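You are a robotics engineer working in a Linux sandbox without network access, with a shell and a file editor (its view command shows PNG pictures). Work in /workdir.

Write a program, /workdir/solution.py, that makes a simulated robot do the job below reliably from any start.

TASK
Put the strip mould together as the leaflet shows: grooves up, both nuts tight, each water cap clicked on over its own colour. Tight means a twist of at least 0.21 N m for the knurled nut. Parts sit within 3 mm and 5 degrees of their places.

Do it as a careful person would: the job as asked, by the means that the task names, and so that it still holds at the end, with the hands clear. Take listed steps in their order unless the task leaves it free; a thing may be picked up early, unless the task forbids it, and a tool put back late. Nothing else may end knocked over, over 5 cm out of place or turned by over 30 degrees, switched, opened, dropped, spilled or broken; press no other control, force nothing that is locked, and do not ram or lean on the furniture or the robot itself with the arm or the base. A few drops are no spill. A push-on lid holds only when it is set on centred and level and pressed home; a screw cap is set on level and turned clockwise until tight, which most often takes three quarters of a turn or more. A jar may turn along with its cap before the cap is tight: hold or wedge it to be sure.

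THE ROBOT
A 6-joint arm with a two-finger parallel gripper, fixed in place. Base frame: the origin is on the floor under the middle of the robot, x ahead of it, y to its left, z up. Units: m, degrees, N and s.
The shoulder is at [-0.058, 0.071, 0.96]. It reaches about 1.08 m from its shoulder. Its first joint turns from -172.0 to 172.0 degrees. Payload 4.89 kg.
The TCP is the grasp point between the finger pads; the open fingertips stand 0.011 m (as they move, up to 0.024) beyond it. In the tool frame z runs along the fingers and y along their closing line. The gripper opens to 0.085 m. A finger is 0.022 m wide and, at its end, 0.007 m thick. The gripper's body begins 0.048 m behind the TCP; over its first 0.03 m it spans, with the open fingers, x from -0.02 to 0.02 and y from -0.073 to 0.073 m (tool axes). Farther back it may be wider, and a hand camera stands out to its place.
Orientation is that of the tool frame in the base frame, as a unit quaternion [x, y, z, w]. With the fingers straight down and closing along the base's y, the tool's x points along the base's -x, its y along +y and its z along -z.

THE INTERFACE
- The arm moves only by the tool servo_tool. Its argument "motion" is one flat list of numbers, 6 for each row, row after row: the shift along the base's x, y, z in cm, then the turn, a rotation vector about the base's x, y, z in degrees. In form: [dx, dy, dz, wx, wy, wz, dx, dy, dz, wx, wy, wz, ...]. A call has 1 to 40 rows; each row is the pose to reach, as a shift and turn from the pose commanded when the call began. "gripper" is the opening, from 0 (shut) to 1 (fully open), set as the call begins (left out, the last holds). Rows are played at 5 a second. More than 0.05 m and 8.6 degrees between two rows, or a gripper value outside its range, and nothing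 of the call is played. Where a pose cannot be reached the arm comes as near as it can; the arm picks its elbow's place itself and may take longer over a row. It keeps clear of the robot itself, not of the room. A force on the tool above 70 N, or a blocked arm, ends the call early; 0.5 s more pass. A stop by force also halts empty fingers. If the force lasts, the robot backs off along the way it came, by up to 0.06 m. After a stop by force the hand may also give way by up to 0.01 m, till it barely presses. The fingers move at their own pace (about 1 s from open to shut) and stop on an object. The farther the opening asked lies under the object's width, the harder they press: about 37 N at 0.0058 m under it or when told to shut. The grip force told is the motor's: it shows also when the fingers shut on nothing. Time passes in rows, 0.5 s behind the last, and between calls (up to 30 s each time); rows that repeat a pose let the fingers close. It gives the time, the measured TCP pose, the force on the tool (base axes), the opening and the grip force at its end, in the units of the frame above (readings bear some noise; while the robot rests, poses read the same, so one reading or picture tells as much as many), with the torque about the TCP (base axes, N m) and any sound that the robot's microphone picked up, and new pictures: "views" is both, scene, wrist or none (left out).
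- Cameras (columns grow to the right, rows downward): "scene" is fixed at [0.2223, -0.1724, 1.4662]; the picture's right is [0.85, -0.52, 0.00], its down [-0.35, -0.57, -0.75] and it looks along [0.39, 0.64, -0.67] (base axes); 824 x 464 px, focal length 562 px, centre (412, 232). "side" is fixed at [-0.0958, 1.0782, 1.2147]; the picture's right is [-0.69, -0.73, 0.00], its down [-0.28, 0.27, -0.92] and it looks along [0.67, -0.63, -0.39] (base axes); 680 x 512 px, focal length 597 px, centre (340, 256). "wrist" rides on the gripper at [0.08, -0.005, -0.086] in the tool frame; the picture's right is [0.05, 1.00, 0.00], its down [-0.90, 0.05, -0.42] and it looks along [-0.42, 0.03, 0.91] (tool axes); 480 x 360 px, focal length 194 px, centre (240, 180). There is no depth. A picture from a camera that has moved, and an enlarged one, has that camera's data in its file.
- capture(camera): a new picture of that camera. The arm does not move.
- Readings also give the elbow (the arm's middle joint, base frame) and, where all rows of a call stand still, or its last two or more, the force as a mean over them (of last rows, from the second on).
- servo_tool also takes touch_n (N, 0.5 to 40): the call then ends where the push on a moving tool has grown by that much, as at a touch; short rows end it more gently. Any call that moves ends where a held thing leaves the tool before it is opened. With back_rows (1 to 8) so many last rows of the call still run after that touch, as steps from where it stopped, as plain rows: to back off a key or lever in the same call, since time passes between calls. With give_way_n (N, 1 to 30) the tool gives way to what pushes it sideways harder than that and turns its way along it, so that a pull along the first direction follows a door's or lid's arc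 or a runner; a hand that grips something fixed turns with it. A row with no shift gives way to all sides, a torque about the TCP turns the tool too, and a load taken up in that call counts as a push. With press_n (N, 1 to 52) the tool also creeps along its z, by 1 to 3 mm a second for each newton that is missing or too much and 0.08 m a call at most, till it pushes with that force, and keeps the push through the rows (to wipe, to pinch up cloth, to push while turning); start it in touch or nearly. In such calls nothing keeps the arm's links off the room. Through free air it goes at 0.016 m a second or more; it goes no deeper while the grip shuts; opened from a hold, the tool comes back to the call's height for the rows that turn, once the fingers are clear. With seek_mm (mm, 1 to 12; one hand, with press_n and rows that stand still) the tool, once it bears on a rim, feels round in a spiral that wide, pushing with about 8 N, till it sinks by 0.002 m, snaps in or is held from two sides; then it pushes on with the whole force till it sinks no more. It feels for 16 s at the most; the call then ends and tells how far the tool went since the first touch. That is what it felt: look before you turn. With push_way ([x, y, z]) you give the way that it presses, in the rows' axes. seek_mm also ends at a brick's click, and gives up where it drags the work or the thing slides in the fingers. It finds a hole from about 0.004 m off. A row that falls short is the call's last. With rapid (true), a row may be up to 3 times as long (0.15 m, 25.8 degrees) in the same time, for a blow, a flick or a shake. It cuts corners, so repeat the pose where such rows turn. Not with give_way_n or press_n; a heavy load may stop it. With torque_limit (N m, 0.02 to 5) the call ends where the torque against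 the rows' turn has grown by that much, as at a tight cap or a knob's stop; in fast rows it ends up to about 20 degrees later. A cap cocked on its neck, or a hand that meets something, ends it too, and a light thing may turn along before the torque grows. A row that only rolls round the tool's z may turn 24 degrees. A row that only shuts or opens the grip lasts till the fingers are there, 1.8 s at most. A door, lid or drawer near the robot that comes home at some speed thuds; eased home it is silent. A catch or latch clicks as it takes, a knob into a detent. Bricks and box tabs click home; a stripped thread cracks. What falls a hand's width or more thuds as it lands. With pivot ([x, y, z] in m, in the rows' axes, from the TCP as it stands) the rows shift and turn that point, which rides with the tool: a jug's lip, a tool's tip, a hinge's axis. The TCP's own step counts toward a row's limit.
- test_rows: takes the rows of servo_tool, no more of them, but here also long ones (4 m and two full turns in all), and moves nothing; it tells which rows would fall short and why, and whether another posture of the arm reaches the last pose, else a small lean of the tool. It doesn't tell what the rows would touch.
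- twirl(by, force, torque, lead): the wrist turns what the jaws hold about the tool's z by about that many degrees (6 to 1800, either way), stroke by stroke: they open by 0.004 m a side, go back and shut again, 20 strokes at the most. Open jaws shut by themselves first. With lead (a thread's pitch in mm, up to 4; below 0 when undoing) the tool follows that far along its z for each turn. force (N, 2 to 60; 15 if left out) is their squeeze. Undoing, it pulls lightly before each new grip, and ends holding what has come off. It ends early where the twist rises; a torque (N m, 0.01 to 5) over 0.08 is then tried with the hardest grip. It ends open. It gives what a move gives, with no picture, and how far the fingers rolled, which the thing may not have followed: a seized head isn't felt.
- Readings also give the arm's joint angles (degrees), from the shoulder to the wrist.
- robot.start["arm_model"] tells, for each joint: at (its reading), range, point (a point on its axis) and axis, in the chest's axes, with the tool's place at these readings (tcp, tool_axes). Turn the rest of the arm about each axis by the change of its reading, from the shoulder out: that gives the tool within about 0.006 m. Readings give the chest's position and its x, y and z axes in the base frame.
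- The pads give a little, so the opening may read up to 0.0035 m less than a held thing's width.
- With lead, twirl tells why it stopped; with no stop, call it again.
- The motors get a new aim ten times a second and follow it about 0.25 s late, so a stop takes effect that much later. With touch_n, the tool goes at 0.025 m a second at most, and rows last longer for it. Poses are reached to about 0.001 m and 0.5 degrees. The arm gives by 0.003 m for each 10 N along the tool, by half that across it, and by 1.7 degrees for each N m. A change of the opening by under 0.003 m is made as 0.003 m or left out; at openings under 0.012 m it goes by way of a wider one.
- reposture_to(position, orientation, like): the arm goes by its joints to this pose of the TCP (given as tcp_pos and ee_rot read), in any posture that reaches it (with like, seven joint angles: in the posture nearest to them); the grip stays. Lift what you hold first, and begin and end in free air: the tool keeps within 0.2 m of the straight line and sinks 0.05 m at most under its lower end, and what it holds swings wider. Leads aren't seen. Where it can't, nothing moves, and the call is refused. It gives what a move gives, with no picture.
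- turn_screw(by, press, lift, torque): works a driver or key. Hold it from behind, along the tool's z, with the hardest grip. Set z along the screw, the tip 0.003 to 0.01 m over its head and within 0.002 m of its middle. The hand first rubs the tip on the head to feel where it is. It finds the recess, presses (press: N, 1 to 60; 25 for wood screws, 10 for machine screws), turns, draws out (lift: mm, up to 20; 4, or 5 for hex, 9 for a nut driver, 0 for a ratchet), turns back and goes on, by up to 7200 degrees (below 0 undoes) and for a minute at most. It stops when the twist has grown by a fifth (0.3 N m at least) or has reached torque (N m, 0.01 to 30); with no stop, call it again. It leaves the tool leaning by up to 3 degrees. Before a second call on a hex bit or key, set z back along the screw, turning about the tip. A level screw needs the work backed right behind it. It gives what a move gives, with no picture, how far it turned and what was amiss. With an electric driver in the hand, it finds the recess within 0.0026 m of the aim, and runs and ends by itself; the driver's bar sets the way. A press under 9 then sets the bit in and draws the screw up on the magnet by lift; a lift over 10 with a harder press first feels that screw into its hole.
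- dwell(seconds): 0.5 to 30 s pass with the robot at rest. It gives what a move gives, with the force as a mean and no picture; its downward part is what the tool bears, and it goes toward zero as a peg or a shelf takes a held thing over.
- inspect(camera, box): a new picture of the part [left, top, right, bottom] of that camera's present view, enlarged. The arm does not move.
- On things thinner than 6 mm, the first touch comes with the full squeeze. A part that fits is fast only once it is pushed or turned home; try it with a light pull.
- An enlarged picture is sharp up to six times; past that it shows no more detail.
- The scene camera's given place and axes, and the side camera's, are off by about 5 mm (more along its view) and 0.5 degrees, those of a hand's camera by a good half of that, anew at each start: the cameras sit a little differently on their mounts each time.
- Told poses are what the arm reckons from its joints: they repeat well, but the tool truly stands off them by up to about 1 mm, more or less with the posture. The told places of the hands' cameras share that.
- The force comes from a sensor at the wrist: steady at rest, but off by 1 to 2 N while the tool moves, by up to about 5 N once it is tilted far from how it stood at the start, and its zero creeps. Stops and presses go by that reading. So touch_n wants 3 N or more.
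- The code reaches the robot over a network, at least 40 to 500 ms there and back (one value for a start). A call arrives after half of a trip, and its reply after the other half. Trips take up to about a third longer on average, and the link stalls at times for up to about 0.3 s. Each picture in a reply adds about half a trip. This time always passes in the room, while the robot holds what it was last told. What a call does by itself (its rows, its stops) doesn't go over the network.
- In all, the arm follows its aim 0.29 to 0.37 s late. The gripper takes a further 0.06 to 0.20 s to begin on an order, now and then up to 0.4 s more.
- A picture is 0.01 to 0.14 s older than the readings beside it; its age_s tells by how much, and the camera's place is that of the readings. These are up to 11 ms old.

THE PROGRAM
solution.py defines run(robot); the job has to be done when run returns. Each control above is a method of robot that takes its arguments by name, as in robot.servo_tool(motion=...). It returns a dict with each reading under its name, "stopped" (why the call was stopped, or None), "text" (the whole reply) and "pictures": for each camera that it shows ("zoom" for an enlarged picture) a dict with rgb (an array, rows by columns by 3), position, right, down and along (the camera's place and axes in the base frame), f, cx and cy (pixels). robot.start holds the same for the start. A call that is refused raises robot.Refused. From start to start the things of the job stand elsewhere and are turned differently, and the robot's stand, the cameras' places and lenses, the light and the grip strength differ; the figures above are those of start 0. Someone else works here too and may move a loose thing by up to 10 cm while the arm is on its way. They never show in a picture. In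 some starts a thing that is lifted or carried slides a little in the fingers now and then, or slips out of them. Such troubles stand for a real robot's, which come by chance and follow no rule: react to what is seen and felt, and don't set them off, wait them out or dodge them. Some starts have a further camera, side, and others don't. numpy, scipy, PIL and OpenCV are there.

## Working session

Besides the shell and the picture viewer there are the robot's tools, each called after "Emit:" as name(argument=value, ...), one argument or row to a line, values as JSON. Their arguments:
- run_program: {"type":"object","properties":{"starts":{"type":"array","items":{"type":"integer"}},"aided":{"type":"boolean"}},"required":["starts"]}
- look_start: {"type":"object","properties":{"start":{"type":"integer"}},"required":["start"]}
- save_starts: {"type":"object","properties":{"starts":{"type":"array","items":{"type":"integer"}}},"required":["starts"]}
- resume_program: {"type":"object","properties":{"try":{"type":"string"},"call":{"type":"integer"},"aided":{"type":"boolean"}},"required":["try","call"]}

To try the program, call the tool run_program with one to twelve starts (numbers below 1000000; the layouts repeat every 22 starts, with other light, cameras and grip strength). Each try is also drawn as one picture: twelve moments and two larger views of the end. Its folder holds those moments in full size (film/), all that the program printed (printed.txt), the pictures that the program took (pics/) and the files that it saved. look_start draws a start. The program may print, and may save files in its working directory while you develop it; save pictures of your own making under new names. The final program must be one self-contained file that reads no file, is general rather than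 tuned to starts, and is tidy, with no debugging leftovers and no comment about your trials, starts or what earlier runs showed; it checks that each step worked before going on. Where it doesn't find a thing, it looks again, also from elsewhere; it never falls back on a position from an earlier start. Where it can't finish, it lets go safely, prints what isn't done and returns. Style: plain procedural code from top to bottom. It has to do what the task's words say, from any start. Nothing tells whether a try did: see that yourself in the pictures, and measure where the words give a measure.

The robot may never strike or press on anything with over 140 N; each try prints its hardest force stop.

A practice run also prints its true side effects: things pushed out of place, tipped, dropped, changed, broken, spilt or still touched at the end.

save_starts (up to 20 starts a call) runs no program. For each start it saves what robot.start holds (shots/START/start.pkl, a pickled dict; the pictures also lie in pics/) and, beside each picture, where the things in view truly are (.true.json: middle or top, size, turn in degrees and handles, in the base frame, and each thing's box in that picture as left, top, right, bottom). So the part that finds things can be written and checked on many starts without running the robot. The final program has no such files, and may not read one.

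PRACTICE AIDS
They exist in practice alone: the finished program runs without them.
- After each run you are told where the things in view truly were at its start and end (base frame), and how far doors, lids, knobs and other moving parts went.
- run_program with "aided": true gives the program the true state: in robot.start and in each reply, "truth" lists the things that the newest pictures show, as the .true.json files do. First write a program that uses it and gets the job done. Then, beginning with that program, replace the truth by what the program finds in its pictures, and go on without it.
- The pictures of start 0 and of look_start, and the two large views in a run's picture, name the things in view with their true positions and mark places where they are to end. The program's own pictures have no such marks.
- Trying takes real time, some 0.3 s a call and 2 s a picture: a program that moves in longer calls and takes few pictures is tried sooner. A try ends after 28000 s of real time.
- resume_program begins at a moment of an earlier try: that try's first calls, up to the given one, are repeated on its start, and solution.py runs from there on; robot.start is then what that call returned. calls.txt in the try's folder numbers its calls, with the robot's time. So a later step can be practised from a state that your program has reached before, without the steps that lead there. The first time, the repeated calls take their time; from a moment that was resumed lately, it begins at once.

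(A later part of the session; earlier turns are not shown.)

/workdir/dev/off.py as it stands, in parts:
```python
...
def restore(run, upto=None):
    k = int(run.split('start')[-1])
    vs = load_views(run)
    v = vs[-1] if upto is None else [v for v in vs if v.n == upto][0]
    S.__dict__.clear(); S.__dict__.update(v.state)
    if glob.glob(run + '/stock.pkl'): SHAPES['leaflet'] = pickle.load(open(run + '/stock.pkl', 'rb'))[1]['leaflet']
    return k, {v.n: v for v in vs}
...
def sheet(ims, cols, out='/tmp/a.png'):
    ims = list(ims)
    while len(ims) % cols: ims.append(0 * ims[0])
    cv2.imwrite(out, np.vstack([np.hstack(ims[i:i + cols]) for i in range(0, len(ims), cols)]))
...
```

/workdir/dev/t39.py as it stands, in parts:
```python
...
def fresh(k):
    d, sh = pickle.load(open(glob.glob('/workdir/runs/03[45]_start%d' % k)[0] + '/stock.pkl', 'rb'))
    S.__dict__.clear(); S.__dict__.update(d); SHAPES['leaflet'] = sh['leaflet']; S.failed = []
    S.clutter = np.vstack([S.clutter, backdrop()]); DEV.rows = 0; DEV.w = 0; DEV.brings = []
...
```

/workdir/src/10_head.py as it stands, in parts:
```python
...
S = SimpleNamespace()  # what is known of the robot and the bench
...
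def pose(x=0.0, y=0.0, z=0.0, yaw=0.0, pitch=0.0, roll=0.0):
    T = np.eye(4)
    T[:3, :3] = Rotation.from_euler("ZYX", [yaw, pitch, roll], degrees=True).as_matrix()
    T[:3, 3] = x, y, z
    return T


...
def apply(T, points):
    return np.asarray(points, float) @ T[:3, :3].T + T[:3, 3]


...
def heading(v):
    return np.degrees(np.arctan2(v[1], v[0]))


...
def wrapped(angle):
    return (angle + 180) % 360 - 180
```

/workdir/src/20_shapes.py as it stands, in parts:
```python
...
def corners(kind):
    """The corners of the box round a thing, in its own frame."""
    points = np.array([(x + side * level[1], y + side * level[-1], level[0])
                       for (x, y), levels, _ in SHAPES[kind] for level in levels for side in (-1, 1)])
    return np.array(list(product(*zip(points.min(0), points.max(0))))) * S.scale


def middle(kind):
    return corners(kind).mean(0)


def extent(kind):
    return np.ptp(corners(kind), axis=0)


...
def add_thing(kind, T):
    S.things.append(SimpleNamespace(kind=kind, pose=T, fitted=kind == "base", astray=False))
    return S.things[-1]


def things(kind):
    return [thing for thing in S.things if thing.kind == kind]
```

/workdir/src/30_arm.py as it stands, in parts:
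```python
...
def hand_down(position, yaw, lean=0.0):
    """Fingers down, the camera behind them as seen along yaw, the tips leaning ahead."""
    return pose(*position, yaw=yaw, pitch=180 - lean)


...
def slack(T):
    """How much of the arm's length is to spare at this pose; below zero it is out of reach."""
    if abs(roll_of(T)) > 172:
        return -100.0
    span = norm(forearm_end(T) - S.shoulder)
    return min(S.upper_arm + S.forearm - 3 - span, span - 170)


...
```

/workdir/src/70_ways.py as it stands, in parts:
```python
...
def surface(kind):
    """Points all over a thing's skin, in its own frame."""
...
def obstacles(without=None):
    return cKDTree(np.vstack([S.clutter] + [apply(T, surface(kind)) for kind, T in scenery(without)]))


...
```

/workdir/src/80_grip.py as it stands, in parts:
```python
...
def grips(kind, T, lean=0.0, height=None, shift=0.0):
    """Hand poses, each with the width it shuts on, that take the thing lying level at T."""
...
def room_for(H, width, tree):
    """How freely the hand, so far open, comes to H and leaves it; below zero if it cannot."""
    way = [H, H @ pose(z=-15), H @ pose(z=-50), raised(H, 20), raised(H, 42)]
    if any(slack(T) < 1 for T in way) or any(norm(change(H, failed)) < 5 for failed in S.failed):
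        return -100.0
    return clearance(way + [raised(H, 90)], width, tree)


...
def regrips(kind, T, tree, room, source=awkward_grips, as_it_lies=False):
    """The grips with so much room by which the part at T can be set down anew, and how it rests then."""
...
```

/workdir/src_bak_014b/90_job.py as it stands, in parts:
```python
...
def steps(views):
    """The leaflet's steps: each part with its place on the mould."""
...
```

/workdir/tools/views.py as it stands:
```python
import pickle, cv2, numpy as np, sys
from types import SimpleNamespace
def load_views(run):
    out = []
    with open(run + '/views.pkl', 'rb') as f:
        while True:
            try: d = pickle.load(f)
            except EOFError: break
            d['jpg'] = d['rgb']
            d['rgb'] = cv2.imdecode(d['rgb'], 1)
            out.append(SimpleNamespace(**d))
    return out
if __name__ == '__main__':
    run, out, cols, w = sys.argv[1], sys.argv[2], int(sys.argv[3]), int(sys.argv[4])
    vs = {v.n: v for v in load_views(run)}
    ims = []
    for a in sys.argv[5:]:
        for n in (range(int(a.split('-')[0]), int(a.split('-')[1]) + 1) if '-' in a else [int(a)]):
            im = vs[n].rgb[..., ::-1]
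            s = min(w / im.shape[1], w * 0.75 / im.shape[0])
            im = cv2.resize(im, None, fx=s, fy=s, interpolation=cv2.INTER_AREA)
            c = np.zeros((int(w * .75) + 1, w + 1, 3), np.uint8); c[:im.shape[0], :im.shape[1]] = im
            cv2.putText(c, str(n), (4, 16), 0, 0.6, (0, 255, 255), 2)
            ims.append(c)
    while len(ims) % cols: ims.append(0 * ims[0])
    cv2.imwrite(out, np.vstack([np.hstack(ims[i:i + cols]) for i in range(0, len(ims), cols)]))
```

Emit:
run_program(
  starts=[137,138,139,140,141,142,143,144,145,146,147,148],
)

```text
start 137: the program ran to its end; ended at 1278 s after 600 calls; force stops 0; side effects: none; picture: runs/043_start137/film.png
truly, at the start (base frame, m): mould base middle [0.707, 0.506, 0.777], turned -99.0 degrees; guide pillar middle [0.771, 0.207, 0.781], turned 58.0 degrees; cavity insert middle [0.505, 0.72, 0.759], turned 99.0 degrees; end stop middle [0.758, 0.739, 0.759], turned 97.0 degrees; guide bush middle [0.94, 0.232, 0.758], turned -168.0 degrees; guide pillar middle [0.816, 0.215, 0.781], turned -32.0 degrees; cavity insert middle [0.715, 0.826, 0.759], turned -175.0 degrees; end stop middle [0.676, 0.722, 0.759], turned 126.0 degrees; guide bush middle [0.513, 0.582, 0.758], turned -162.0 degrees; runner block middle [0.607, 0.739, 0.759], turned 91.0 degrees; top plate middle [0.59, 0.542, 0.754], turned 82.0 degrees; sprue bush middle [0.567, 0.244, 0.759], turned 69.0 degrees; locating ring middle [0.548, 0.34, 0.753], turned -134.0 degrees; knurled nut middle [0.838, 0.117, 0.756], turned 116.0 degrees; knurled nut middle [0.618, 0.161, 0.756], turned 116.0 degrees; blue water cap middle [0.571, 0.134, 0.758], turned -50.0 degrees
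truly, at the end (base frame, m): mould base middle [0.707, 0.506, 0.777], turned -99.0 degrees; guide pillar middle [0.701, 0.374, 0.785], turned 70.0 degrees; cavity insert middle [0.741, 0.5, 0.767], turned 81.0 degrees; end stop middle [0.705, 0.395, 0.767], turned 81.0 degrees; guide bush middle [0.702, 0.374, 0.79], turned -152.0 degrees; guide pillar middle [0.743, 0.632, 0.785], turned -6.0 degrees; cavity insert middle [0.703, 0.506, 0.767], turned -99.0 degrees; end stop middle [0.74, 0.612, 0.767], turned 81.0 degrees; guide bush middle [0.743, 0.632, 0.79], turned -162.0 degrees; runner block middle [0.722, 0.503, 0.767], turned 81.0 degrees; top plate middle [0.722, 0.503, 0.784], turned 81.0 degrees; sprue bush middle [0.722, 0.503, 0.791], turned 84.0 degrees; locating ring middle [0.722, 0.503, 0.795], turned -134.0 degrees; knurled nut middle [0.712, 0.442, 0.798], turned 3.0 degrees; knurled nut middle [0.732, 0.565, 0.798], turned 13.0 degrees; blue water cap middle [0.658, 0.458, 0.776], turned -49.0 degrees
The mould is put together.

start 138: the program ran to its end; ended at 1433 s after 754 calls; force stops 0; side effects: none; picture: runs/043_start138/film.png
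truly, at the start (base frame, m): mould base middle [0.67, 0.382, 0.774], turned -84.0 degrees; guide pillar middle [0.681, 0.182, 0.778], turned 117.0 degrees; cavity insert middle [0.558, 0.58, 0.758], turned -11.0 degrees; end stop middle [0.7, 0.7, 0.758], turned 112.0 degrees; guide bush middle [0.752, 0.722, 0.757], turned 5.0 degrees; guide pillar middle [0.723, 0.19, 0.778], turned -59.0 degrees; cavity insert middle [0.711, 0.647, 0.758], turned 13.0 degrees; end stop middle [0.555, 0.025, 0.758], turned -148.0 degrees; guide bush middle [0.855, 0.152, 0.757], turned -45.0 degrees; runner block middle [0.726, 0.113, 0.758], turned -64.0 degrees; top plate middle [0.53, 0.38, 0.753], turned 100.0 degrees; sprue bush middle [0.762, 0.054, 0.758], turned 131.0 degrees; locating ring middle [0.925, 0.091, 0.751], turned 63.0 degrees; knurled nut middle [0.572, 0.139, 0.754], turned 166.0 degrees; knurled nut middle [0.768, 0.774, 0.754], turned 132.0 degrees; blue water cap middle [0.505, 0.211, 0.756], turned -126.0 degrees
truly, at the end (base frame, m): mould base middle [0.67, 0.382, 0.774], turned -84.0 degrees; guide pillar middle [0.699, 0.259, 0.782], turned 114.0 degrees; cavity insert middle [0.703, 0.385, 0.765], turned 96.0 degrees; end stop middle [0.697, 0.279, 0.765], turned 96.0 degrees; guide bush middle [0.699, 0.259, 0.786], turned -25.0 degrees; guide pillar middle [0.671, 0.507, 0.782], turned -43.0 degrees; cavity insert middle [0.667, 0.381, 0.765], turned -84.0 degrees; end stop middle [0.674, 0.487, 0.765], turned 96.0 degrees; guide bush middle [0.671, 0.507, 0.786], turned 60.0 degrees; runner block middle [0.685, 0.383, 0.765], turned 96.0 degrees; top plate middle [0.685, 0.383, 0.781], turned 96.0 degrees; sprue bush middle [0.685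, 0.383, 0.787], turned 161.0 degrees; locating ring middle [0.685, 0.383, 0.792], turned 93.0 degrees; knurled nut middle [0.678, 0.442, 0.794], turned 16.0 degrees; knurled nut middle [0.691, 0.324, 0.794], turned -33.0 degrees; blue water cap middle [0.62, 0.482, 0.773], turned -128.0 degrees
Setback: the fingers did not shut on the runner block
Setback: the cavity insert has slipped out of the fingers
The mould is put together.

start 139: the program ran to its end; ended at 1366 s after 751 calls; force stops 0; side effects: none; picture: runs/043_start139/film.png
truly, at the start (base frame, m): mould base middle [0.686, 0.443, 0.761], turned -93.0 degrees; guide pillar middle [0.686, 0.235, 0.765], turned -95.0 degrees; cavity insert middle [0.54, 0.728, 0.743], turned -65.0 degrees; end stop middle [0.459, 0.517, 0.743], turned -81.0 degrees; guide bush middle [0.631, 0.028, 0.742], turned 164.0 degrees; guide pillar middle [0.731, 0.23, 0.765], turned -95.0 degrees; cavity insert middle [0.741, 0.715, 0.743], turned 5.0 degrees; end stop middle [0.7, 0.797, 0.743], turned 148.0 degrees; guide bush middle [0.826, 0.167, 0.742], turned 96.0 degrees; runner block middle [0.471, 0.618, 0.743], turned -95.0 degrees; top plate middle [0.547, 0.454, 0.738], turned -92.0 degrees; sprue bush middle [0.819, 0.076, 0.743], turned -110.0 degrees; locating ring middle [0.894, 0.113, 0.737], turned 43.0 degrees; knurled nut middle [0.875, 0.176, 0.74], turned -5.0 degrees; knurled nut middle [0.688, 0.113, 0.74], turned -126.0 degrees; blue water cap middle [0.603, 0.069, 0.741], turned 4.0 degrees
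truly, at the end (base frame, m): mould base middle [0.686, 0.443, 0.761], turned -93.0 degrees; guide pillar middle [0.708, 0.576, 0.769], turned -78.0 degrees; cavity insert middle [0.721, 0.442, 0.751], turned -93.0 degrees; end stop middle [0.707, 0.554, 0.751], turned -93.0 degrees; guide bush middle [0.708, 0.576, 0.774], turned -152.0 degrees; guide pillar middle [0.695, 0.31, 0.769], turned -91.0 degrees; cavity insert middle [0.682, 0.444, 0.751], turned 87.0 degrees; end stop middle [0.696, 0.331, 0.751], turned -93.0 degrees; guide bush middle [0.695, 0.309, 0.774], turned -5.0 degrees; runner block middle [0.701, 0.443, 0.751], turned -93.0 degrees; top plate middle [0.701, 0.442, 0.769], turned -93.0 degrees; sprue bush middle [0.701, 0.442, 0.775], turned -80.0 degrees; locating ring middle [0.701, 0.443, 0.779], turned 73.0 degrees; knurled nut middle [0.698, 0.379, 0.782], turned -91.0 degrees; knurled nut middle [0.705, 0.506, 0.782], turned 137.0 degrees; blue water cap middle [0.65, 0.558, 0.76], turned 20.0 degrees
Setback: the runner block has slipped out of the fingers
Setback: the end stop is not where it was
The mould is put together.

start 140: the program ran to its end; ended at 1191 s after 563 calls; force stops 0; side effects: none; picture: runs/043_start140/film.png
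truly, at the start (base frame, m): mould base middle [0.625, 0.464, 0.778], turned -88.0 degrees; guide pillar middle [0.646, 0.268, 0.782], turned -86.0 degrees; cavity insert middle [0.536, 0.704, 0.76], turned -14.0 degrees; end stop middle [0.414, 0.583, 0.76], turned -30.0 degrees; guide bush middle [0.481, 0.293, 0.759], turned -15.0 degrees; guide pillar middle [0.691, 0.272, 0.782], turned -86.0 degrees; cavity insert middle [0.502, 0.854, 0.76], turned -19.0 degrees; end stop middle [0.781, 0.76, 0.76], turned 60.0 degrees; guide bush middle [0.503, 0.144, 0.759], turned 43.0 degrees; runner block middle [0.443, 0.422, 0.76], turned -82.0 degrees; top plate middle [0.504, 0.497, 0.755], turned -82.0 degrees; sprue bush middle [0.768, 0.227, 0.76], turned -136.0 degrees; locating ring middle [0.63, 0.105, 0.754], turned -55.0 degrees; knurled nut middle [0.743, 0.156, 0.757], turned 68.0 degrees; knurled nut middle [0.507, 0.202, 0.757], turned -74.0 degrees; blue water cap middle [0.716, 0.458, 0.759], turned 155.0 degrees
truly, at the end (base frame, m): mould base middle [0.625, 0.464, 0.778], turned -88.0 degrees; guide pillar middle [0.636, 0.595, 0.786], turned -74.0 degrees; cavity insert middle [0.659, 0.465, 0.768], turned 92.0 degrees; end stop middle [0.636, 0.574, 0.768], turned 92.0 degrees; guide bush middle [0.644, 0.333, 0.791], turned -15.0 degrees; guide pillar middle [0.644, 0.333, 0.786], turned -73.0 degrees; cavity insert middle [0.621, 0.464, 0.768], turned 92.0 degrees; end stop middle [0.644, 0.354, 0.768], turned 92.0 degrees; guide bush middle [0.636, 0.595, 0.791], turned 74.0 degrees; runner block middle [0.64, 0.464, 0.768], turned -88.0 degrees; top plate middle [0.64, 0.464, 0.786], turned -88.0 degrees; sprue bush middle [0.639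, 0.464, 0.792], turned 179.0 degrees; locating ring middle [0.639, 0.464, 0.796], turned -25.0 degrees; knurled nut middle [0.638, 0.527, 0.799], turned -55.0 degrees; knurled nut middle [0.642, 0.401, 0.799], turned 151.0 degrees; blue water cap middle [0.585, 0.407, 0.777], turned 171.0 degrees
The mould is put together.

start 141: the program ran to its end; ended at 1521 s after 800 calls; force stops 0; side effects: none; picture: runs/043_start141/film.png
truly, at the start (base frame, m): mould base middle [0.652, 0.332, 0.77], turned -99.0 degrees; guide pillar middle [0.646, 0.108, 0.774], turned -91.0 degrees; cavity insert middle [0.629, 0.545, 0.752], turned 0.0 degrees; end stop middle [0.54, 0.601, 0.752], turned 60.0 degrees; guide bush middle [0.639, 0.009, 0.751], turned 96.0 degrees; guide pillar middle [0.692, 0.107, 0.774], turned -91.0 degrees; cavity insert middle [0.758, 0.672, 0.752], turned 52.0 degrees; end stop middle [0.572, 0.704, 0.752], turned -165.0 degrees; guide bush middle [0.442, 0.117, 0.751], turned -100.0 degrees; runner block middle [0.642, 0.635, 0.752], turned -126.0 degrees; top plate middle [0.53, 0.371, 0.747], turned -93.0 degrees; sprue bush middle [0.807, 0.029, 0.752], turned -45.0 degrees; locating ring middle [0.725, 0.014, 0.745], turned 78.0 degrees; knurled nut middle [0.463, 0.067, 0.748], turned 8.0 degrees; knurled nut middle [0.536, 0.072, 0.748], turned -1.0 degrees; blue water cap middle [0.547, 0.119, 0.75], turned -98.0 degrees
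truly, at the end (base frame, m): mould base middle [0.653, 0.332, 0.77], turned -99.0 degrees; guide pillar middle [0.646, 0.2, 0.778], turned -85.0 degrees; cavity insert middle [0.686, 0.327, 0.76], turned 81.0 degrees; end stop middle [0.685, 0.439, 0.76], turned 81.0 degrees; guide bush middle [0.689, 0.459, 0.782], turned 125.0 degrees; guide pillar middle [0.689, 0.46, 0.778], turned -60.0 degrees; cavity insert middle [0.648, 0.333, 0.76], turned 80.0 degrees; end stop middle [0.65, 0.221, 0.76], turned -99.0 degrees; guide bush middle [0.646, 0.2, 0.782], turned -85.0 degrees; runner block middle [0.668, 0.33, 0.76], turned -99.0 degrees; top plate middle [0.668, 0.33, 0.777], turned -99.0 degrees; sprue bush middle [0.668, 0.33, 0.783], turned -15.0 degrees; locating ring middle [0.667, 0.33, 0.788], turned 107.0 degrees; knurled nut middle [0.678, 0.392, 0.791], turned 44.0 degrees; knurled nut middle [0.657, 0.268, 0.791], turned 26.0 degrees; blue water cap middle [0.602, 0.284, 0.769], turned -98.0 degrees
Setback: the guide pillar has slipped out of the fingers
Setback: the blue cap is not where it was
Setback: the red cap has slipped out of the fingers
The mould is put together.

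start 142: the program ran to its end; ended at 1361 s after 632 calls; force stops 0; side effects: none; picture: runs/043_start142/film.png
truly, at the start (base frame, m): mould base middle [0.619, 0.419, 0.771], turned -83.0 degrees; guide pillar middle [0.641, 0.196, 0.775], turned 35.0 degrees; cavity insert middle [0.529, 0.608, 0.753], turned -2.0 degrees; end stop middle [0.487, 0.139, 0.753], turned -103.0 degrees; guide bush middle [0.398, 0.548, 0.752], turned -140.0 degrees; guide pillar middle [0.687, 0.203, 0.775], turned 45.0 degrees; cavity insert middle [0.561, 0.654, 0.753], turned 7.0 degrees; end stop middle [0.554, 0.058, 0.753], turned 90.0 degrees; guide bush middle [0.488, 0.218, 0.752], turned -64.0 degrees; runner block middle [0.788, 0.102, 0.753], turned 106.0 degrees; top plate middle [0.478, 0.427, 0.748], turned -94.0 degrees; sprue bush middle [0.403, 0.447, 0.753], turned 133.0 degrees; locating ring middle [0.638, 0.072, 0.746], turned -18.0 degrees; knurled nut middle [0.489, 0.059, 0.75], turned -167.0 degrees; knurled nut middle [0.421, 0.19, 0.75], turned -66.0 degrees; blue water cap middle [0.43, 0.242, 0.751], turned -6.0 degrees
truly, at the end (base frame, m): mould base middle [0.619, 0.419, 0.771], turned -83.0 degrees; guide pillar middle [0.653, 0.287, 0.78], turned 34.0 degrees; cavity insert middle [0.615, 0.418, 0.761], turned 98.0 degrees; end stop middle [0.62, 0.533, 0.761], turned -83.0 degrees; guide bush middle [0.652, 0.287, 0.784], turned -170.0 degrees; guide pillar middle [0.617, 0.555, 0.78], turned 74.0 degrees; cavity insert middle [0.655, 0.423, 0.761], turned 98.0 degrees; end stop middle [0.65, 0.308, 0.761], turned -83.0 degrees; guide bush middle [0.617, 0.555, 0.784], turned -35.0 degrees; runner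 block middle [0.635, 0.421, 0.761], turned 97.0 degrees; top plate middle [0.635, 0.421, 0.779], turned 97.0 degrees; sprue bush middle [0.635, 0.421, 0.785], turned 118.0 degrees; locating ring middle [0.635, 0.421, 0.79], turned 11.0 degrees; knurled nut middle [0.643, 0.357, 0.793], turned 108.0 degrees; knurled nut middle [0.626, 0.485, 0.793], turned -152.0 degrees; blue water cap middle [0.585, 0.357, 0.77], turned -6.0 degrees
Setback: the top plate has slipped out of the fingers
The mould is put together.

start 143: the program ran to its end; ended at 1234 s after 735 calls; force stops 0; side effects: none; picture: runs/043_start143/film.png
truly, at the start (base frame, m): mould base middle [0.724, 0.336, 0.767], turned -89.0 degrees; guide pillar middle [0.698, 0.134, 0.771], turned -89.0 degrees; cavity insert middle [0.566, 0.752, 0.749], turned 180.0 degrees; end stop middle [0.616, 0.679, 0.749], turned -90.0 degrees; guide bush middle [0.582, 0.048, 0.748], turned -67.0 degrees; guide pillar middle [0.745, 0.136, 0.771], turned -89.0 degrees; cavity insert middle [0.681, 0.59, 0.749], turned 3.0 degrees; end stop middle [0.546, 0.297, 0.749], turned -177.0 degrees; guide bush middle [0.749, -0.029, 0.748], turned -43.0 degrees; runner block middle [0.831, 0.65, 0.749], turned 139.0 degrees; top plate middle [0.61, 0.395, 0.744], turned -85.0 degrees; sprue bush middle [0.57, 0.2, 0.749], turned 158.0 degrees; locating ring middle [0.642, 0.067, 0.743], turned -165.0 degrees; knurled nut middle [0.866, 0.049, 0.746], turned -160.0 degrees; knurled nut middle [0.533, 0.127, 0.746], turned 159.0 degrees; blue water cap middle [0.523, 0.365, 0.747], turned 12.0 degrees
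truly, at the end (base frame, m): mould base middle [0.724, 0.336, 0.767], turned -89.0 degrees; guide pillar middle [0.742, 0.203, 0.775], turned -89.0 degrees; cavity insert middle [0.72, 0.336, 0.757], turned -89.0 degrees; end stop middle [0.742, 0.224, 0.757], turned -89.0 degrees; guide bush middle [0.742, 0.203, 0.78], turned -52.0 degrees; guide pillar middle [0.737, 0.47, 0.775], turned -53.0 degrees; cavity insert middle [0.759, 0.337, 0.757], turned 91.0 degrees; end stop middle [0.738, 0.449, 0.757], turned -89.0 degrees; guide bush middle [0.737, 0.47, 0.78], turned 2.0 degrees; runner block middle [0.74, 0.336, 0.757], turned -89.0 degrees; top plate middle [0.74, 0.337, 0.775], turned -89.0 degrees; sprue bush middle [0.739, 0.337, 0.781], turned 173.0 degrees; locating ring middle [0.74, 0.336, 0.786], turned -105.0 degrees; knurled nut middle [0.741, 0.272, 0.789], turned 160.0 degrees; knurled nut middle [0.739, 0.4, 0.789], turned 101.0 degrees; blue water cap middle [0.683, 0.279, 0.766], turned -3.0 degrees
Setback: the end stop has slipped out of the fingers
Setback: the end stop has slipped out of the fingers
The mould is put together.

start 144: the program ran to its end; ended at 1192 s after 580 calls; force stops 0; side effects: none; picture: runs/043_start144/film.png
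truly, at the start (base frame, m): mould base middle [0.676, 0.466, 0.759], turned -74.0 degrees; guide pillar middle [0.704, 0.259, 0.763], turned 33.0 degrees; cavity insert middle [0.605, 0.657, 0.742], turned 5.0 degrees; end stop middle [0.477, 0.848, 0.742], turned -10.0 degrees; guide bush middle [0.852, 0.206, 0.741], turned 49.0 degrees; guide pillar middle [0.748, 0.258, 0.763], turned 39.0 degrees; cavity insert middle [0.678, 0.753, 0.742], turned 13.0 degrees; end stop middle [0.527, 0.869, 0.742], turned 26.0 degrees; guide bush middle [0.72, 0.196, 0.741], turned 6.0 degrees; runner block middle [0.913, 0.148, 0.742], turned 117.0 degrees; top plate middle [0.546, 0.408, 0.737], turned -80.0 degrees; sprue bush middle [0.786, 0.158, 0.742], turned -147.0 degrees; locating ring middle [0.555, 0.213, 0.736], turned -11.0 degrees; knurled nut middle [0.514, 0.177, 0.739], turned -87.0 degrees; knurled nut middle [0.546, 0.111, 0.739], turned 45.0 degrees; blue water cap middle [0.512, 0.804, 0.74], turned -60.0 degrees
truly, at the end (base frame, m): mould base middle [0.676, 0.466, 0.759], turned -74.0 degrees; guide pillar middle [0.656, 0.592, 0.767], turned 49.0 degrees; cavity insert middle [0.707, 0.475, 0.75], turned 106.0 degrees; end stop middle [0.661, 0.572, 0.75], turned -74.0 degrees; guide bush middle [0.724, 0.348, 0.771], turned 139.0 degrees; guide pillar middle [0.724, 0.348, 0.767], turned 40.0 degrees; cavity insert middle [0.672, 0.465, 0.75], turned 106.0 degrees; end stop middle [0.719, 0.368, 0.75], turned 106.0 degrees; guide bush middle [0.656, 0.591, 0.771], turned 36.0 degrees; runner block middle [0.69, 0.47, 0.75], turned 106.0 degrees; top plate middle [0.69, 0.47, 0.766], turned -74.0 degrees; sprue bush middle [0.69, 0.47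, 0.772], turned -117.0 degrees; locating ring middle [0.689, 0.47, 0.777], turned 3.0 degrees; knurled nut middle [0.706, 0.412, 0.78], turned -106.0 degrees; knurled nut middle [0.674, 0.528, 0.78], turned 18.0 degrees; blue water cap middle [0.652, 0.404, 0.758], turned -74.0 degrees
The mould is put together.

start 145: the program ran to its end; ended at 1008 s after 624 calls; force stops 0; side effects: none; picture: runs/043_start145/film.png
truly, at the start (base frame, m): mould base middle [0.561, -0.197, 0.766], turned -85.0 degrees; guide pillar middle [0.537, -0.414, 0.77], turned 15.0 degrees; cavity insert middle [0.504, 0.012, 0.749], turned -12.0 degrees; end stop middle [0.535, -0.474, 0.749], turned 103.0 degrees; guide bush middle [0.728, 0.082, 0.748], turned -180.0 degrees; guide pillar middle [0.578, -0.429, 0.77], turned 27.0 degrees; cavity insert middle [0.539, 0.176, 0.749], turned -178.0 degrees; end stop middle [0.631, -0.557, 0.749], turned 74.0 degrees; guide bush middle [0.327, -0.49, 0.748], turned 159.0 degrees; runner block middle [0.398, -0.456, 0.749], turned -52.0 degrees; top plate middle [0.434, -0.198, 0.744], turned -95.0 degrees; sprue bush middle [0.651, -0.442, 0.749], turned 114.0 degrees; locating ring middle [0.737, -0.526, 0.742], turned 70.0 degrees; knurled nut middle [0.625, 0.094, 0.745], turned -169.0 degrees; knurled nut middle [0.516, -0.567, 0.745], turned -175.0 degrees; blue water cap middle [0.413, -0.51, 0.747], turned -86.0 degrees
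truly, at the end (base frame, m): mould base middle [0.561, -0.197, 0.766], turned -85.0 degrees; guide pillar middle [0.586, -0.325, 0.774], turned 25.0 degrees; cavity insert middle [0.557, -0.198, 0.757], turned -85.0 degrees; end stop middle [0.584, -0.304, 0.757], turned 95.0 degrees; guide bush middle [0.586, -0.325, 0.778], turned 144.0 degrees; guide pillar middle [0.565, -0.068, 0.774], turned 51.0 degrees; cavity insert middle [0.595, -0.194, 0.757], turned 95.0 degrees; end stop middle [0.567, -0.088, 0.757], turned 95.0 degrees; guide bush middle [0.565, -0.067, 0.778], turned -157.0 degrees; runner block middle [0.576, -0.196, 0.757], turned -86.0 degrees; top plate middle [0.576, -0.196, 0.773], turned -85.0 degrees; sprue bush middle [0.575, -0.196, 0.779], turned 159.0 degrees; locating ring middle [0.576, -0.196, 0.784], turned 70.0 degrees; knurled nut middle [0.58, -0.257, 0.787], turned -119.0 degrees; knurled nut middle [0.571, -0.135, 0.787], turned -66.0 degrees; blue water cap middle [0.511, -0.092, 0.765], turned -27.0 degrees
Setback: the fingers did not shut on the guide bush
The mould is put together.

start 146: the program ran to its end; ended at 860 s after 580 calls; force stops 0; side effects: none; picture: runs/043_start146/film.png
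truly, at the start (base frame, m): mould base middle [0.807, 0.356, 0.775], turned -105.0 degrees; guide pillar middle [0.762, 0.145, 0.779], turned 33.0 degrees; cavity insert middle [0.808, 0.695, 0.757], turned -174.0 degrees; end stop middle [0.931, 0.584, 0.757], turned 77.0 degrees; guide bush middle [0.552, 0.055, 0.756], turned -92.0 degrees; guide pillar middle [0.806, 0.143, 0.779], turned -124.0 degrees; cavity insert middle [0.75, 0.567, 0.757], turned 1.0 degrees; end stop middle [0.593, 0.173, 0.757], turned 124.0 degrees; guide bush middle [0.828, 0.081, 0.756], turned -58.0 degrees; runner block middle [0.845, 0.624, 0.757], turned 170.0 degrees; top plate middle [0.659, 0.39, 0.752], turned -100.0 degrees; sprue bush middle [0.763, 0.056, 0.757], turned -107.0 degrees; locating ring middle [0.655, 0.06, 0.751], turned -91.0 degrees; knurled nut middle [0.988, 0.028, 0.754], turned -62.0 degrees; knurled nut middle [0.678, 0.652, 0.754], turned -131.0 degrees; blue water cap middle [0.675, -0.019, 0.756], turned 149.0 degrees
truly, at the end (base frame, m): mould base middle [0.807, 0.356, 0.775], turned -105.0 degrees; guide pillar middle [0.762, 0.145, 0.779], turned 33.0 degrees; cavity insert middle [0.804, 0.357, 0.765], turned -105.0 degrees; end stop middle [0.986, 0.579, 0.757], turned 76.0 degrees; guide bush middle [0.552, 0.055, 0.756], turned -92.0 degrees; guide pillar middle [0.806, 0.143, 0.779], turned -124.0 degrees; cavity insert middle [0.84, 0.348, 0.765], turned 75.0 degrees; end stop middle [0.849, 0.457, 0.765], turned -105.0 degrees; guide bush middle [0.828, 0.081, 0.756], turned -58.0 degrees; runner block middle [0.822, 0.352, 0.765], turned -105.0 degrees; top plate middle [0.659, 0.39, 0.752], turned -100.0 degrees; sprue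 bush middle [0.763, 0.056, 0.757], turned -107.0 degrees; locating ring middle [0.655, 0.06, 0.751], turned -91.0 degrees; knurled nut middle [0.988, 0.028, 0.754], turned -62.0 degrees; knurled nut middle [0.678, 0.652, 0.754], turned -131.0 degrees; blue water cap middle [0.675, -0.019, 0.756], turned 149.0 degrees
Setback: the fingers did not shut on the end stop
Setback: the end stop cannot be gripped
Setback: the end stop cannot be gripped
Setback: the end stop cannot be gripped
Setback: the end stop cannot be gripped
Not done: end stop, guide pillar, guide pillar, top plate, guide bush, guide bush, sprue bush, locating ring, knurled nut, knurled nut, blue cap, red cap, blue cap, red cap

start 147: the program ran to its end; ended at 1025 s after 542 calls; force stops 0; side effects: none; picture: runs/043_start147/film.png
truly, at the start (base frame, m): mould base middle [0.732, 0.312, 0.772], turned -90.0 degrees; guide pillar middle [0.71, 0.086, 0.776], turned -95.0 degrees; cavity insert middle [0.696, 0.508, 0.754], turned -6.0 degrees; end stop middle [0.912, 0.611, 0.754], turned -160.0 degrees; guide bush middle [0.613, 0.128, 0.753], turned 148.0 degrees; guide pillar middle [0.755, 0.082, 0.776], turned -95.0 degrees; cavity insert middle [0.774, 0.548, 0.754], turned 0.0 degrees; end stop middle [0.532, 0.467, 0.754], turned 40.0 degrees; guide bush middle [0.517, 0.184, 0.753], turned -128.0 degrees; runner block middle [0.531, 0.364, 0.754], turned 159.0 degrees; top plate middle [0.601, 0.313, 0.749], turned -95.0 degrees; sprue bush middle [0.843, 0.012, 0.754], turned -53.0 degrees; locating ring middle [0.526, 0.124, 0.748], turned 79.0 degrees; knurled nut middle [0.658, -0.013, 0.751], turned 97.0 degrees; knurled nut middle [0.523, -0.052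, 0.751], turned 121.0 degrees; blue water cap middle [0.553, 0.405, 0.752], turned -62.0 degrees
truly, at the end (base frame, m): mould base middle [0.732, 0.312, 0.772], turned -90.0 degrees; guide pillar middle [0.748, 0.181, 0.78], turned -89.0 degrees; cavity insert middle [0.728, 0.312, 0.762], turned 91.0 degrees; end stop middle [0.748, 0.202, 0.762], turned -90.0 degrees; guide bush middle [0.746, 0.443, 0.784], turned 177.0 degrees; guide pillar middle [0.746, 0.443, 0.78], turned -60.0 degrees; cavity insert middle [0.767, 0.312, 0.762], turned 90.0 degrees; end stop middle [0.746, 0.421, 0.762], turned 90.0 degrees; guide bush middle [0.748, 0.181, 0.784], turned -129.0 degrees; runner block middle [0.748, 0.312, 0.762], turned -90.0 degrees; top plate middle [0.748, 0.312, 0.779], turned -89.0 degrees; sprue bush middle [0.747, 0.312, 0.785], turned 21.0 degrees; locating ring middle [0.747, 0.312, 0.79], turned 93.0 degrees; knurled nut middle [0.747, 0.374, 0.793], turned 104.0 degrees; knurled nut middle [0.748, 0.249, 0.793], turned 135.0 degrees; blue water cap middle [0.691, 0.256, 0.771], turned -77.0 degrees
The mould is put together.

start 148: the program ran to its end; ended at 1033 s after 535 calls; force stops 0; side effects: none; picture: runs/043_start148/film.png
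truly, at the start (base frame, m): mould base middle [0.616, 0.362, 0.766], turned -84.0 degrees; guide pillar middle [0.632, 0.147, 0.77], turned 149.0 degrees; cavity insert middle [0.517, 0.547, 0.749], turned -7.0 degrees; end stop middle [0.425, 0.488, 0.749], turned 51.0 degrees; guide bush middle [0.525, 0.198, 0.748], turned 122.0 degrees; guide pillar middle [0.673, 0.133, 0.77], turned 93.0 degrees; cavity insert middle [0.617, 0.609, 0.749], turned 3.0 degrees; end stop middle [0.467, 0.646, 0.749], turned 26.0 degrees; guide bush middle [0.443, 0.017, 0.748], turned 180.0 degrees; runner block middle [0.613, 0.037, 0.749], turned -144.0 degrees; top plate middle [0.479, 0.383, 0.744], turned -101.0 degrees; sprue bush middle [0.525, 0.121, 0.749], turned 80.0 degrees; locating ring middle [0.795, 0.054, 0.743], turned -85.0 degrees; knurled nut middle [0.462, 0.178, 0.746], turned -126.0 degrees; knurled nut middle [0.67, -0.001, 0.746], turned 7.0 degrees; blue water cap middle [0.504, 0.758, 0.747], turned -37.0 degrees
truly, at the end (base frame, m): mould base middle [0.616, 0.362, 0.766], turned -84.0 degrees; guide pillar middle [0.644, 0.239, 0.774], turned 159.0 degrees; cavity insert middle [0.612, 0.362, 0.757], turned 96.0 degrees; end stop middle [0.619, 0.469, 0.757], turned 96.0 degrees; guide bush middle [0.616, 0.489, 0.778], turned 152.0 degrees; guide pillar middle [0.616, 0.489, 0.774], turned 133.0 degrees; cavity insert middle [0.649, 0.366, 0.757], turned 97.0 degrees; end stop middle [0.642, 0.259, 0.757], turned 96.0 degrees; guide bush middle [0.645, 0.239, 0.778], turned -151.0 degrees; runner block middle [0.631, 0.364, 0.757], turned -84.0 degrees; top plate middle [0.63, 0.364, 0.773], turned -84.0 degrees; sprue bush middle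 [0.63, 0.364, 0.779], turned 110.0 degrees; locating ring middle [0.63, 0.364, 0.783], turned -55.0 degrees; knurled nut middle [0.624, 0.424, 0.786], turned -71.0 degrees; knurled nut middle [0.637, 0.304, 0.786], turned 84.0 degrees; blue water cap middle [0.565, 0.464, 0.765], turned -82.0 degrees
The mould is put together.
```

```bash
cd /workdir && grep -B12 -A3 "did not shut" runs/043_start146/dev.log | cut -c1-220; grep STRAY runs/043_start146/dev.log; cat > /tmp/v1.py <<'EOF'
exec(open('/workdir/dev/off.py').read())
k, vs = restore('/workdir/runs/043_start146')
print(S.shoulder, S.table, S.upper_arm, S.forearm, S.tool_length, S.wrist_ahead)
th = [t for t in things('end stop') if not t.fitted][0]
c = apply(th.pose, middle('end stop')); print(c, norm((c - S.shoulder)[:2]))
card = things('leaflet')[0].pose @ pose(roll=25); print(apply(inv(card), c), extent('leaflet'))
yaw = heading(c - S.shoulder)
for lean in range(30, 90, 5): print(lean, round(slack(hand_down(c, yaw, lean) @ pose(z=-24)), 1), end='; ')
big = [n for n in sorted(vs) if vs[n].rgb.shape[:2] == (1080, 1440)]
print(big)
sheet([cv2.resize(vs[n].rgb[..., ::-1], (960, 720)) for n in (big[5], big[12])], 2)
EOF
python3 /tmp/v1.py
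```

```text
      view 42 (360, 480) f 1036 real 552
   seated end stop 0.627 [0.48 0.13 0.   0.   0.   0.  ]
===== end stop [108.   0.]
   bring end stop awkward_grips False 40.0 [  1.   6.   1.  10.   0. -11.] 4 -141.207 [-253.   46.] [-185. -111.] [0. 0. 1.] [0. 0. 1.]
      mv t=355 n=1 {'gripper': 0.36} p [-107.3   -0.2   85.1] err [ 0.34 -0.08 -0.46 -0.14 -0.05  0.04] F [-0.5 -0.2  0.1] T [ 0.   -0.09  0.01] w 30.8 g 0
   travel height 110.0 stops 1 1
      mv t=360 n=22 {'gripper': 0.36} p [-236.4   -6.9   76. ] err [ 0.03 -0.04 -0.64  0.25  0.01 -0.14] F [-1.7 -0.1  0.9] T [-0.16 -0.34 -0.08] w 30.8 g 0
      view 43 (360, 480) f 691 real 558
   there end stop 0.807 [ 0.88  0.05  0.    0.    0.   -0.19]
      mv t=364 n=10 {'touch_n': 6} p [-244.7   23.5   38.2] err [ 0.35 -0.41 -0.14  0.15 -0.06  0.15] F [-1.6 -0.   0.9] T [-0.15 -0.33 -0.09] w 30.8 g 0
      mv t=366 n=1 {'gripper': 0.0} p [-244.7   23.5   38.1] err [ 0.44 -0.38 -0.24  0.25  0.01  0.04] F [-1.5 -0.2  0.9] T [-0.16 -0.3  -0.07] w 0.0 g 20
      mv t=367 n=1 {'gripper': 0.141} p [-244.7   23.5   38.1] err [ 0.42 -0.36 -0.22  0.24  0.01  0.04] F [-1.6 -0.3  0.8] T [-0.11 -0.32 -0.09] w 12.0 g 0
TROUBLE the fingers did not shut on the end stop
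      mv t=369 n=5 {} p [-244.7   23.5   38.1] err [ 0.4  -0.35 -0.21  0.22  0.01  0.04] F [-1.5 -0.2  0.8] T [-0.12 -0.32 -0.1 ] w 12.0 g 0
      mv t=371 n=4 {} p [-239.7    5.5   61.5] err [-0.27  0.1   0.23  0.21  0.01  0.04] F [-1.6 -0.3 -0.3] T [-0.05 -0.27 -0.07] w 12.0 g 0
   travel height 150.0 stops 1 1
   STRAY end stop 0.861 0.587 [-260.5  100.4   10.9] [ 0. -0.  1.] True
   STRAY end stop 0.853 0.522 [-260.5  100.3   10.9] [-0.  0.  1.] True
   STRAY end stop 0.856 0.54 [-260.4  100.6   10.9] [0. 0. 1.] True
   STRAY end stop 0.853 0.524 [-260.7  100.3   10.9] [-0.  0.  1.] True
[ 60.1   0.  959.8] 745.9899472717149 425.01246644477374 391.99410086147486 242.02008 100.01913000000006
[985.33 580.49 756.87] 1092.2506289667838
[-238.93   47.28    4.88] [419.82  13.84 303.  ]
30 -49.3; 35 -34.9; 40 -22.9; 45 -13.4; 50 -6.7; 55 -2.9; 60 -2.0; 65 -4.1; 70 -9.1; 75 -16.9; 80 -27.4; 85 -40.4; [9, 10, 11, 12, 13, 14, 15, 44, 45, 46, 47, 48, 49, 50, 54, 55, 56, 57, 58, 59, 60, 64, 65, 66, 67, 68, 69, 70, 74, 75, 76, 77, 78, 79, 80]
```

View /tmp/a.png

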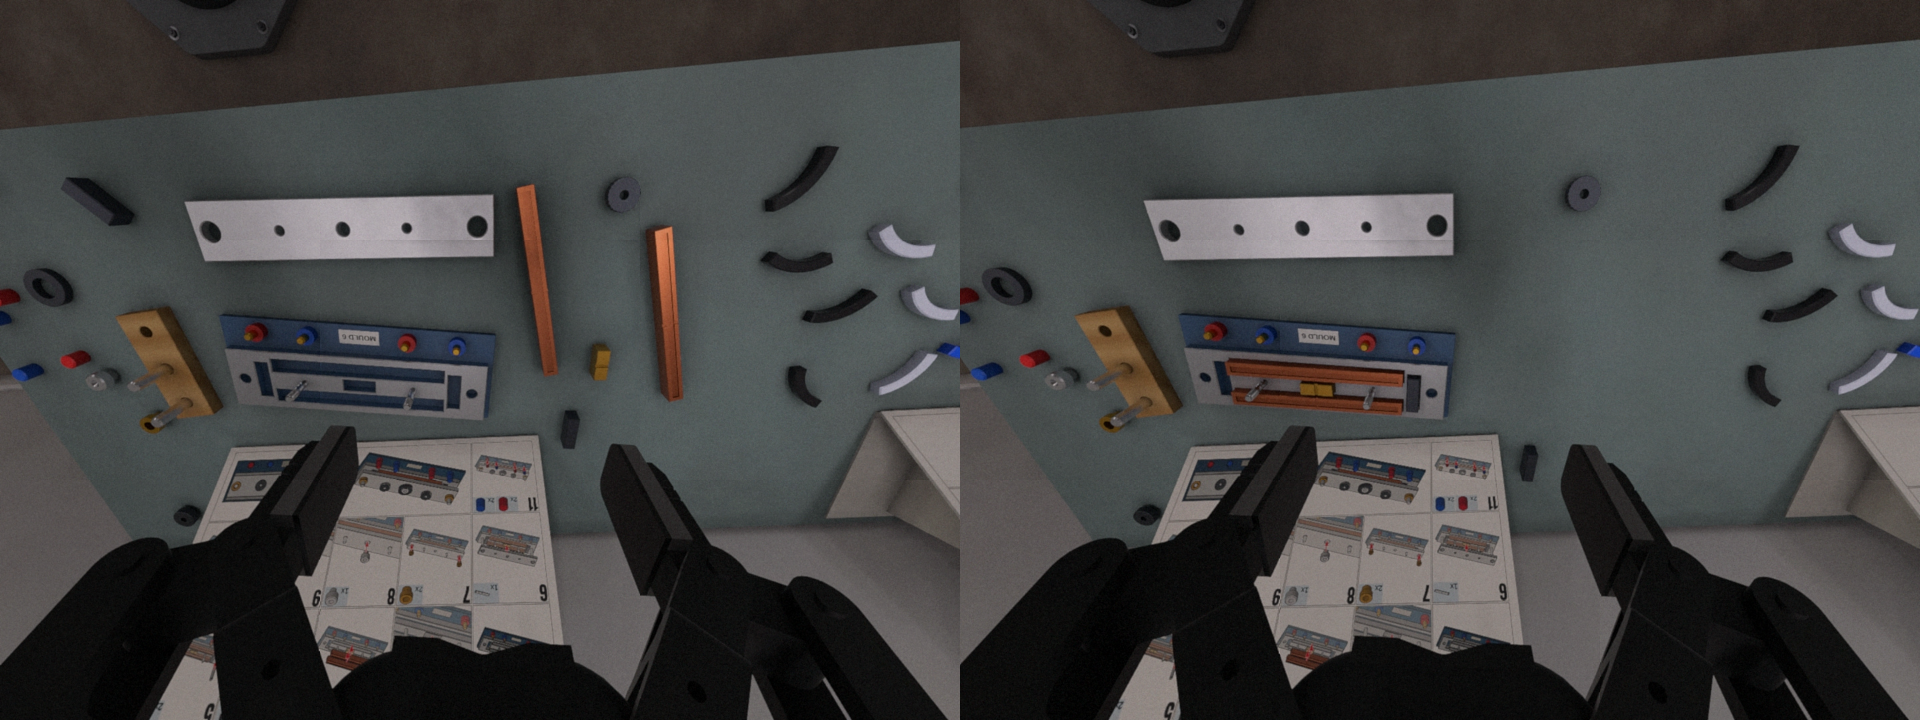

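```bash
cd /workdir && cat > dev/t47.py <<'EOF'
"""planner test: parts shifted by 4 to 10 cm; which cannot be gripped"""
import sys
_args = sys.argv[1:]; sys.argv = sys.argv[:1]
exec(open('/workdir/dev/t39.py').read())
def shifted(k, j):
    rng = np.random.default_rng(k * 1000 + j)
    fresh(k)
    for t in S.things: t.astray = False
    loose = [t for t in S.things if t.kind not in ('base', 'leaflet', 'rack', 'guide pillar')]
    card = things('leaflet')[0].pose @ pose(roll=25)
    th = loose[j % len(loose)]; kind = th.kind
    n = max(i for i, (kk, _) in enumerate(S.steps) if kk == kind)
    for kk, place in S.steps[:n]:
        t = next((t for t in things(kk) if not t.fitted and t is not th), None) or add_thing(kk, np.eye(4))
        t.pose, t.fitted = S.base @ place, True
    tree = obstacles(th)
    for _ in range(50):
        a, d = rng.uniform(0, 2 * np.pi), rng.uniform(40, 100)
        T = pose(d * np.cos(a), d * np.sin(a)) @ th.pose
        q = apply(inv(card) @ T, corners(kind))
        behind = ((abs(q[:, 0]) < extent('leaflet')[0] / 2) & (q[:, 1] > 0)).any() or q[:, 1].max() > 190
        if tree.query(apply(T, surface(kind)))[0].min() > 12 and not behind: break
    else: return
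    th.pose, th.astray = T, True
    return th, n, apply(inv(card), T[:3, 3]).round()[:2]
def feasible(th):
    tree = obstacles(th)
    if any(room_for(H, w + 12, tree) > 3 for H, w in grips(th.kind, th.pose)): return 'plain'
    for source in SOURCES():
        if any(regrips(th.kind, th.pose, tree, 0.5, source)): return source.__name__
SOURCES = lambda: (awkward_grips, canted_grips)
if _args and _args[0] != 'lib':
    from collections import Counter
    c = Counter()
    for k in map(int, _args):
        for j in range(64):
            r = shifted(k, j)
            if r is None: continue
            th, n, q = r
            f = feasible(th); c[f] += 1
            if f is None: print((k, j), 'layout', k % 22, th.kind, q, round(norm((th.pose[:3, 3] - S.shoulder)[:2])), round(wrapped(2 * (heading(th.pose[:, 0]) - heading(th.pose[:3, 3] - S.shoulder))) / 2), flush=True)
    print(c)
EOF
(timeout 570 python3 dev/t47.py $(seq 92 102) > /tmp/o1.txt 2>&1 & timeout 570 python3 dev/t47.py $(seq 103 113) > /tmp/o2.txt 2>&1; wait); cat /tmp/o1.txt /tmp/o2.txt | cut -c1-200
```

```text
(94, 43) layout 6 knurled nut [-431.   46.] 1119 49
(94, 55) layout 6 guide bush [-381.   38.] 1080 50
(96, 30) layout 8 end stop [-330.  110.] 1121 -77
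(96, 46) layout 8 end stop [-317.   55.] 1071 -78
(96, 62) layout 8 end stop [-347.   93.] 1119 -78
(99, 9) layout 11 runner block [-423.   56.] 1075 -83
(102, 46) layout 14 end stop [-319.   41.] 1145 -48
Counter({'plain': 588, 'awkward_grips': 103, None: 7, 'canted_grips': 6})
(103, 14) layout 15 end stop [-422.   39.] 1097 70
(103, 30) layout 15 end stop [-296.   93.] 1052 76
(103, 62) layout 15 end stop [-423.   72.] 1120 71
(107, 62) layout 19 end stop [-401.  -47.] 1124 -68
(110, 11) layout 0 knurled nut [-285.  -20.] 1096 47
(110, 27) layout 0 knurled nut [-316.    5.] 1136 47
(111, 42) layout 1 locating ring [-365.  100.] 1118 41
Counter({'plain': 621, 'awkward_grips': 76, None: 7})
```

```bash
cd /workdir && ls && wc -l src/*.py && cat final.sh build.sh && diff -rq src src_bak_043
```

```text
__pycache__
build.sh
cache
dev
final.sh
pics
runs
shots
solution.py
src
src_bak_014b
src_bak_020
src_bak_027
src_bak_036
src_bak_037
src_bak_038
src_bak_043
start0
tools
   78 src/10_head.py
  149 src/20_shapes.py
  160 src/30_arm.py
  247 src/40_vision.py
  150 src/50_base.py
  270 src/60_survey.py
   78 src/70_ways.py
  282 src/80_grip.py
  222 src/80_strays.py
  260 src/90_job.py
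 1896 total
#!/bin/sh
cd /workdir && cat src/[1-9]0*.py | grep -v '#dev$' | python3 -c "
import sys, re
sys.stdout.write(re.sub(r'\n{4,}', '\n\n\n', sys.stdin.read()).rstrip() + '\n')" > solution.py && python3 -m py_compile solution.py
#!/bin/sh
# build.sh [extra dev file]
cd /workdir && (cat src/[1-9]0*.py; echo; echo; cat dev/devhooks.py $1) > solution.py && python3 -m py_compile solution.py
```

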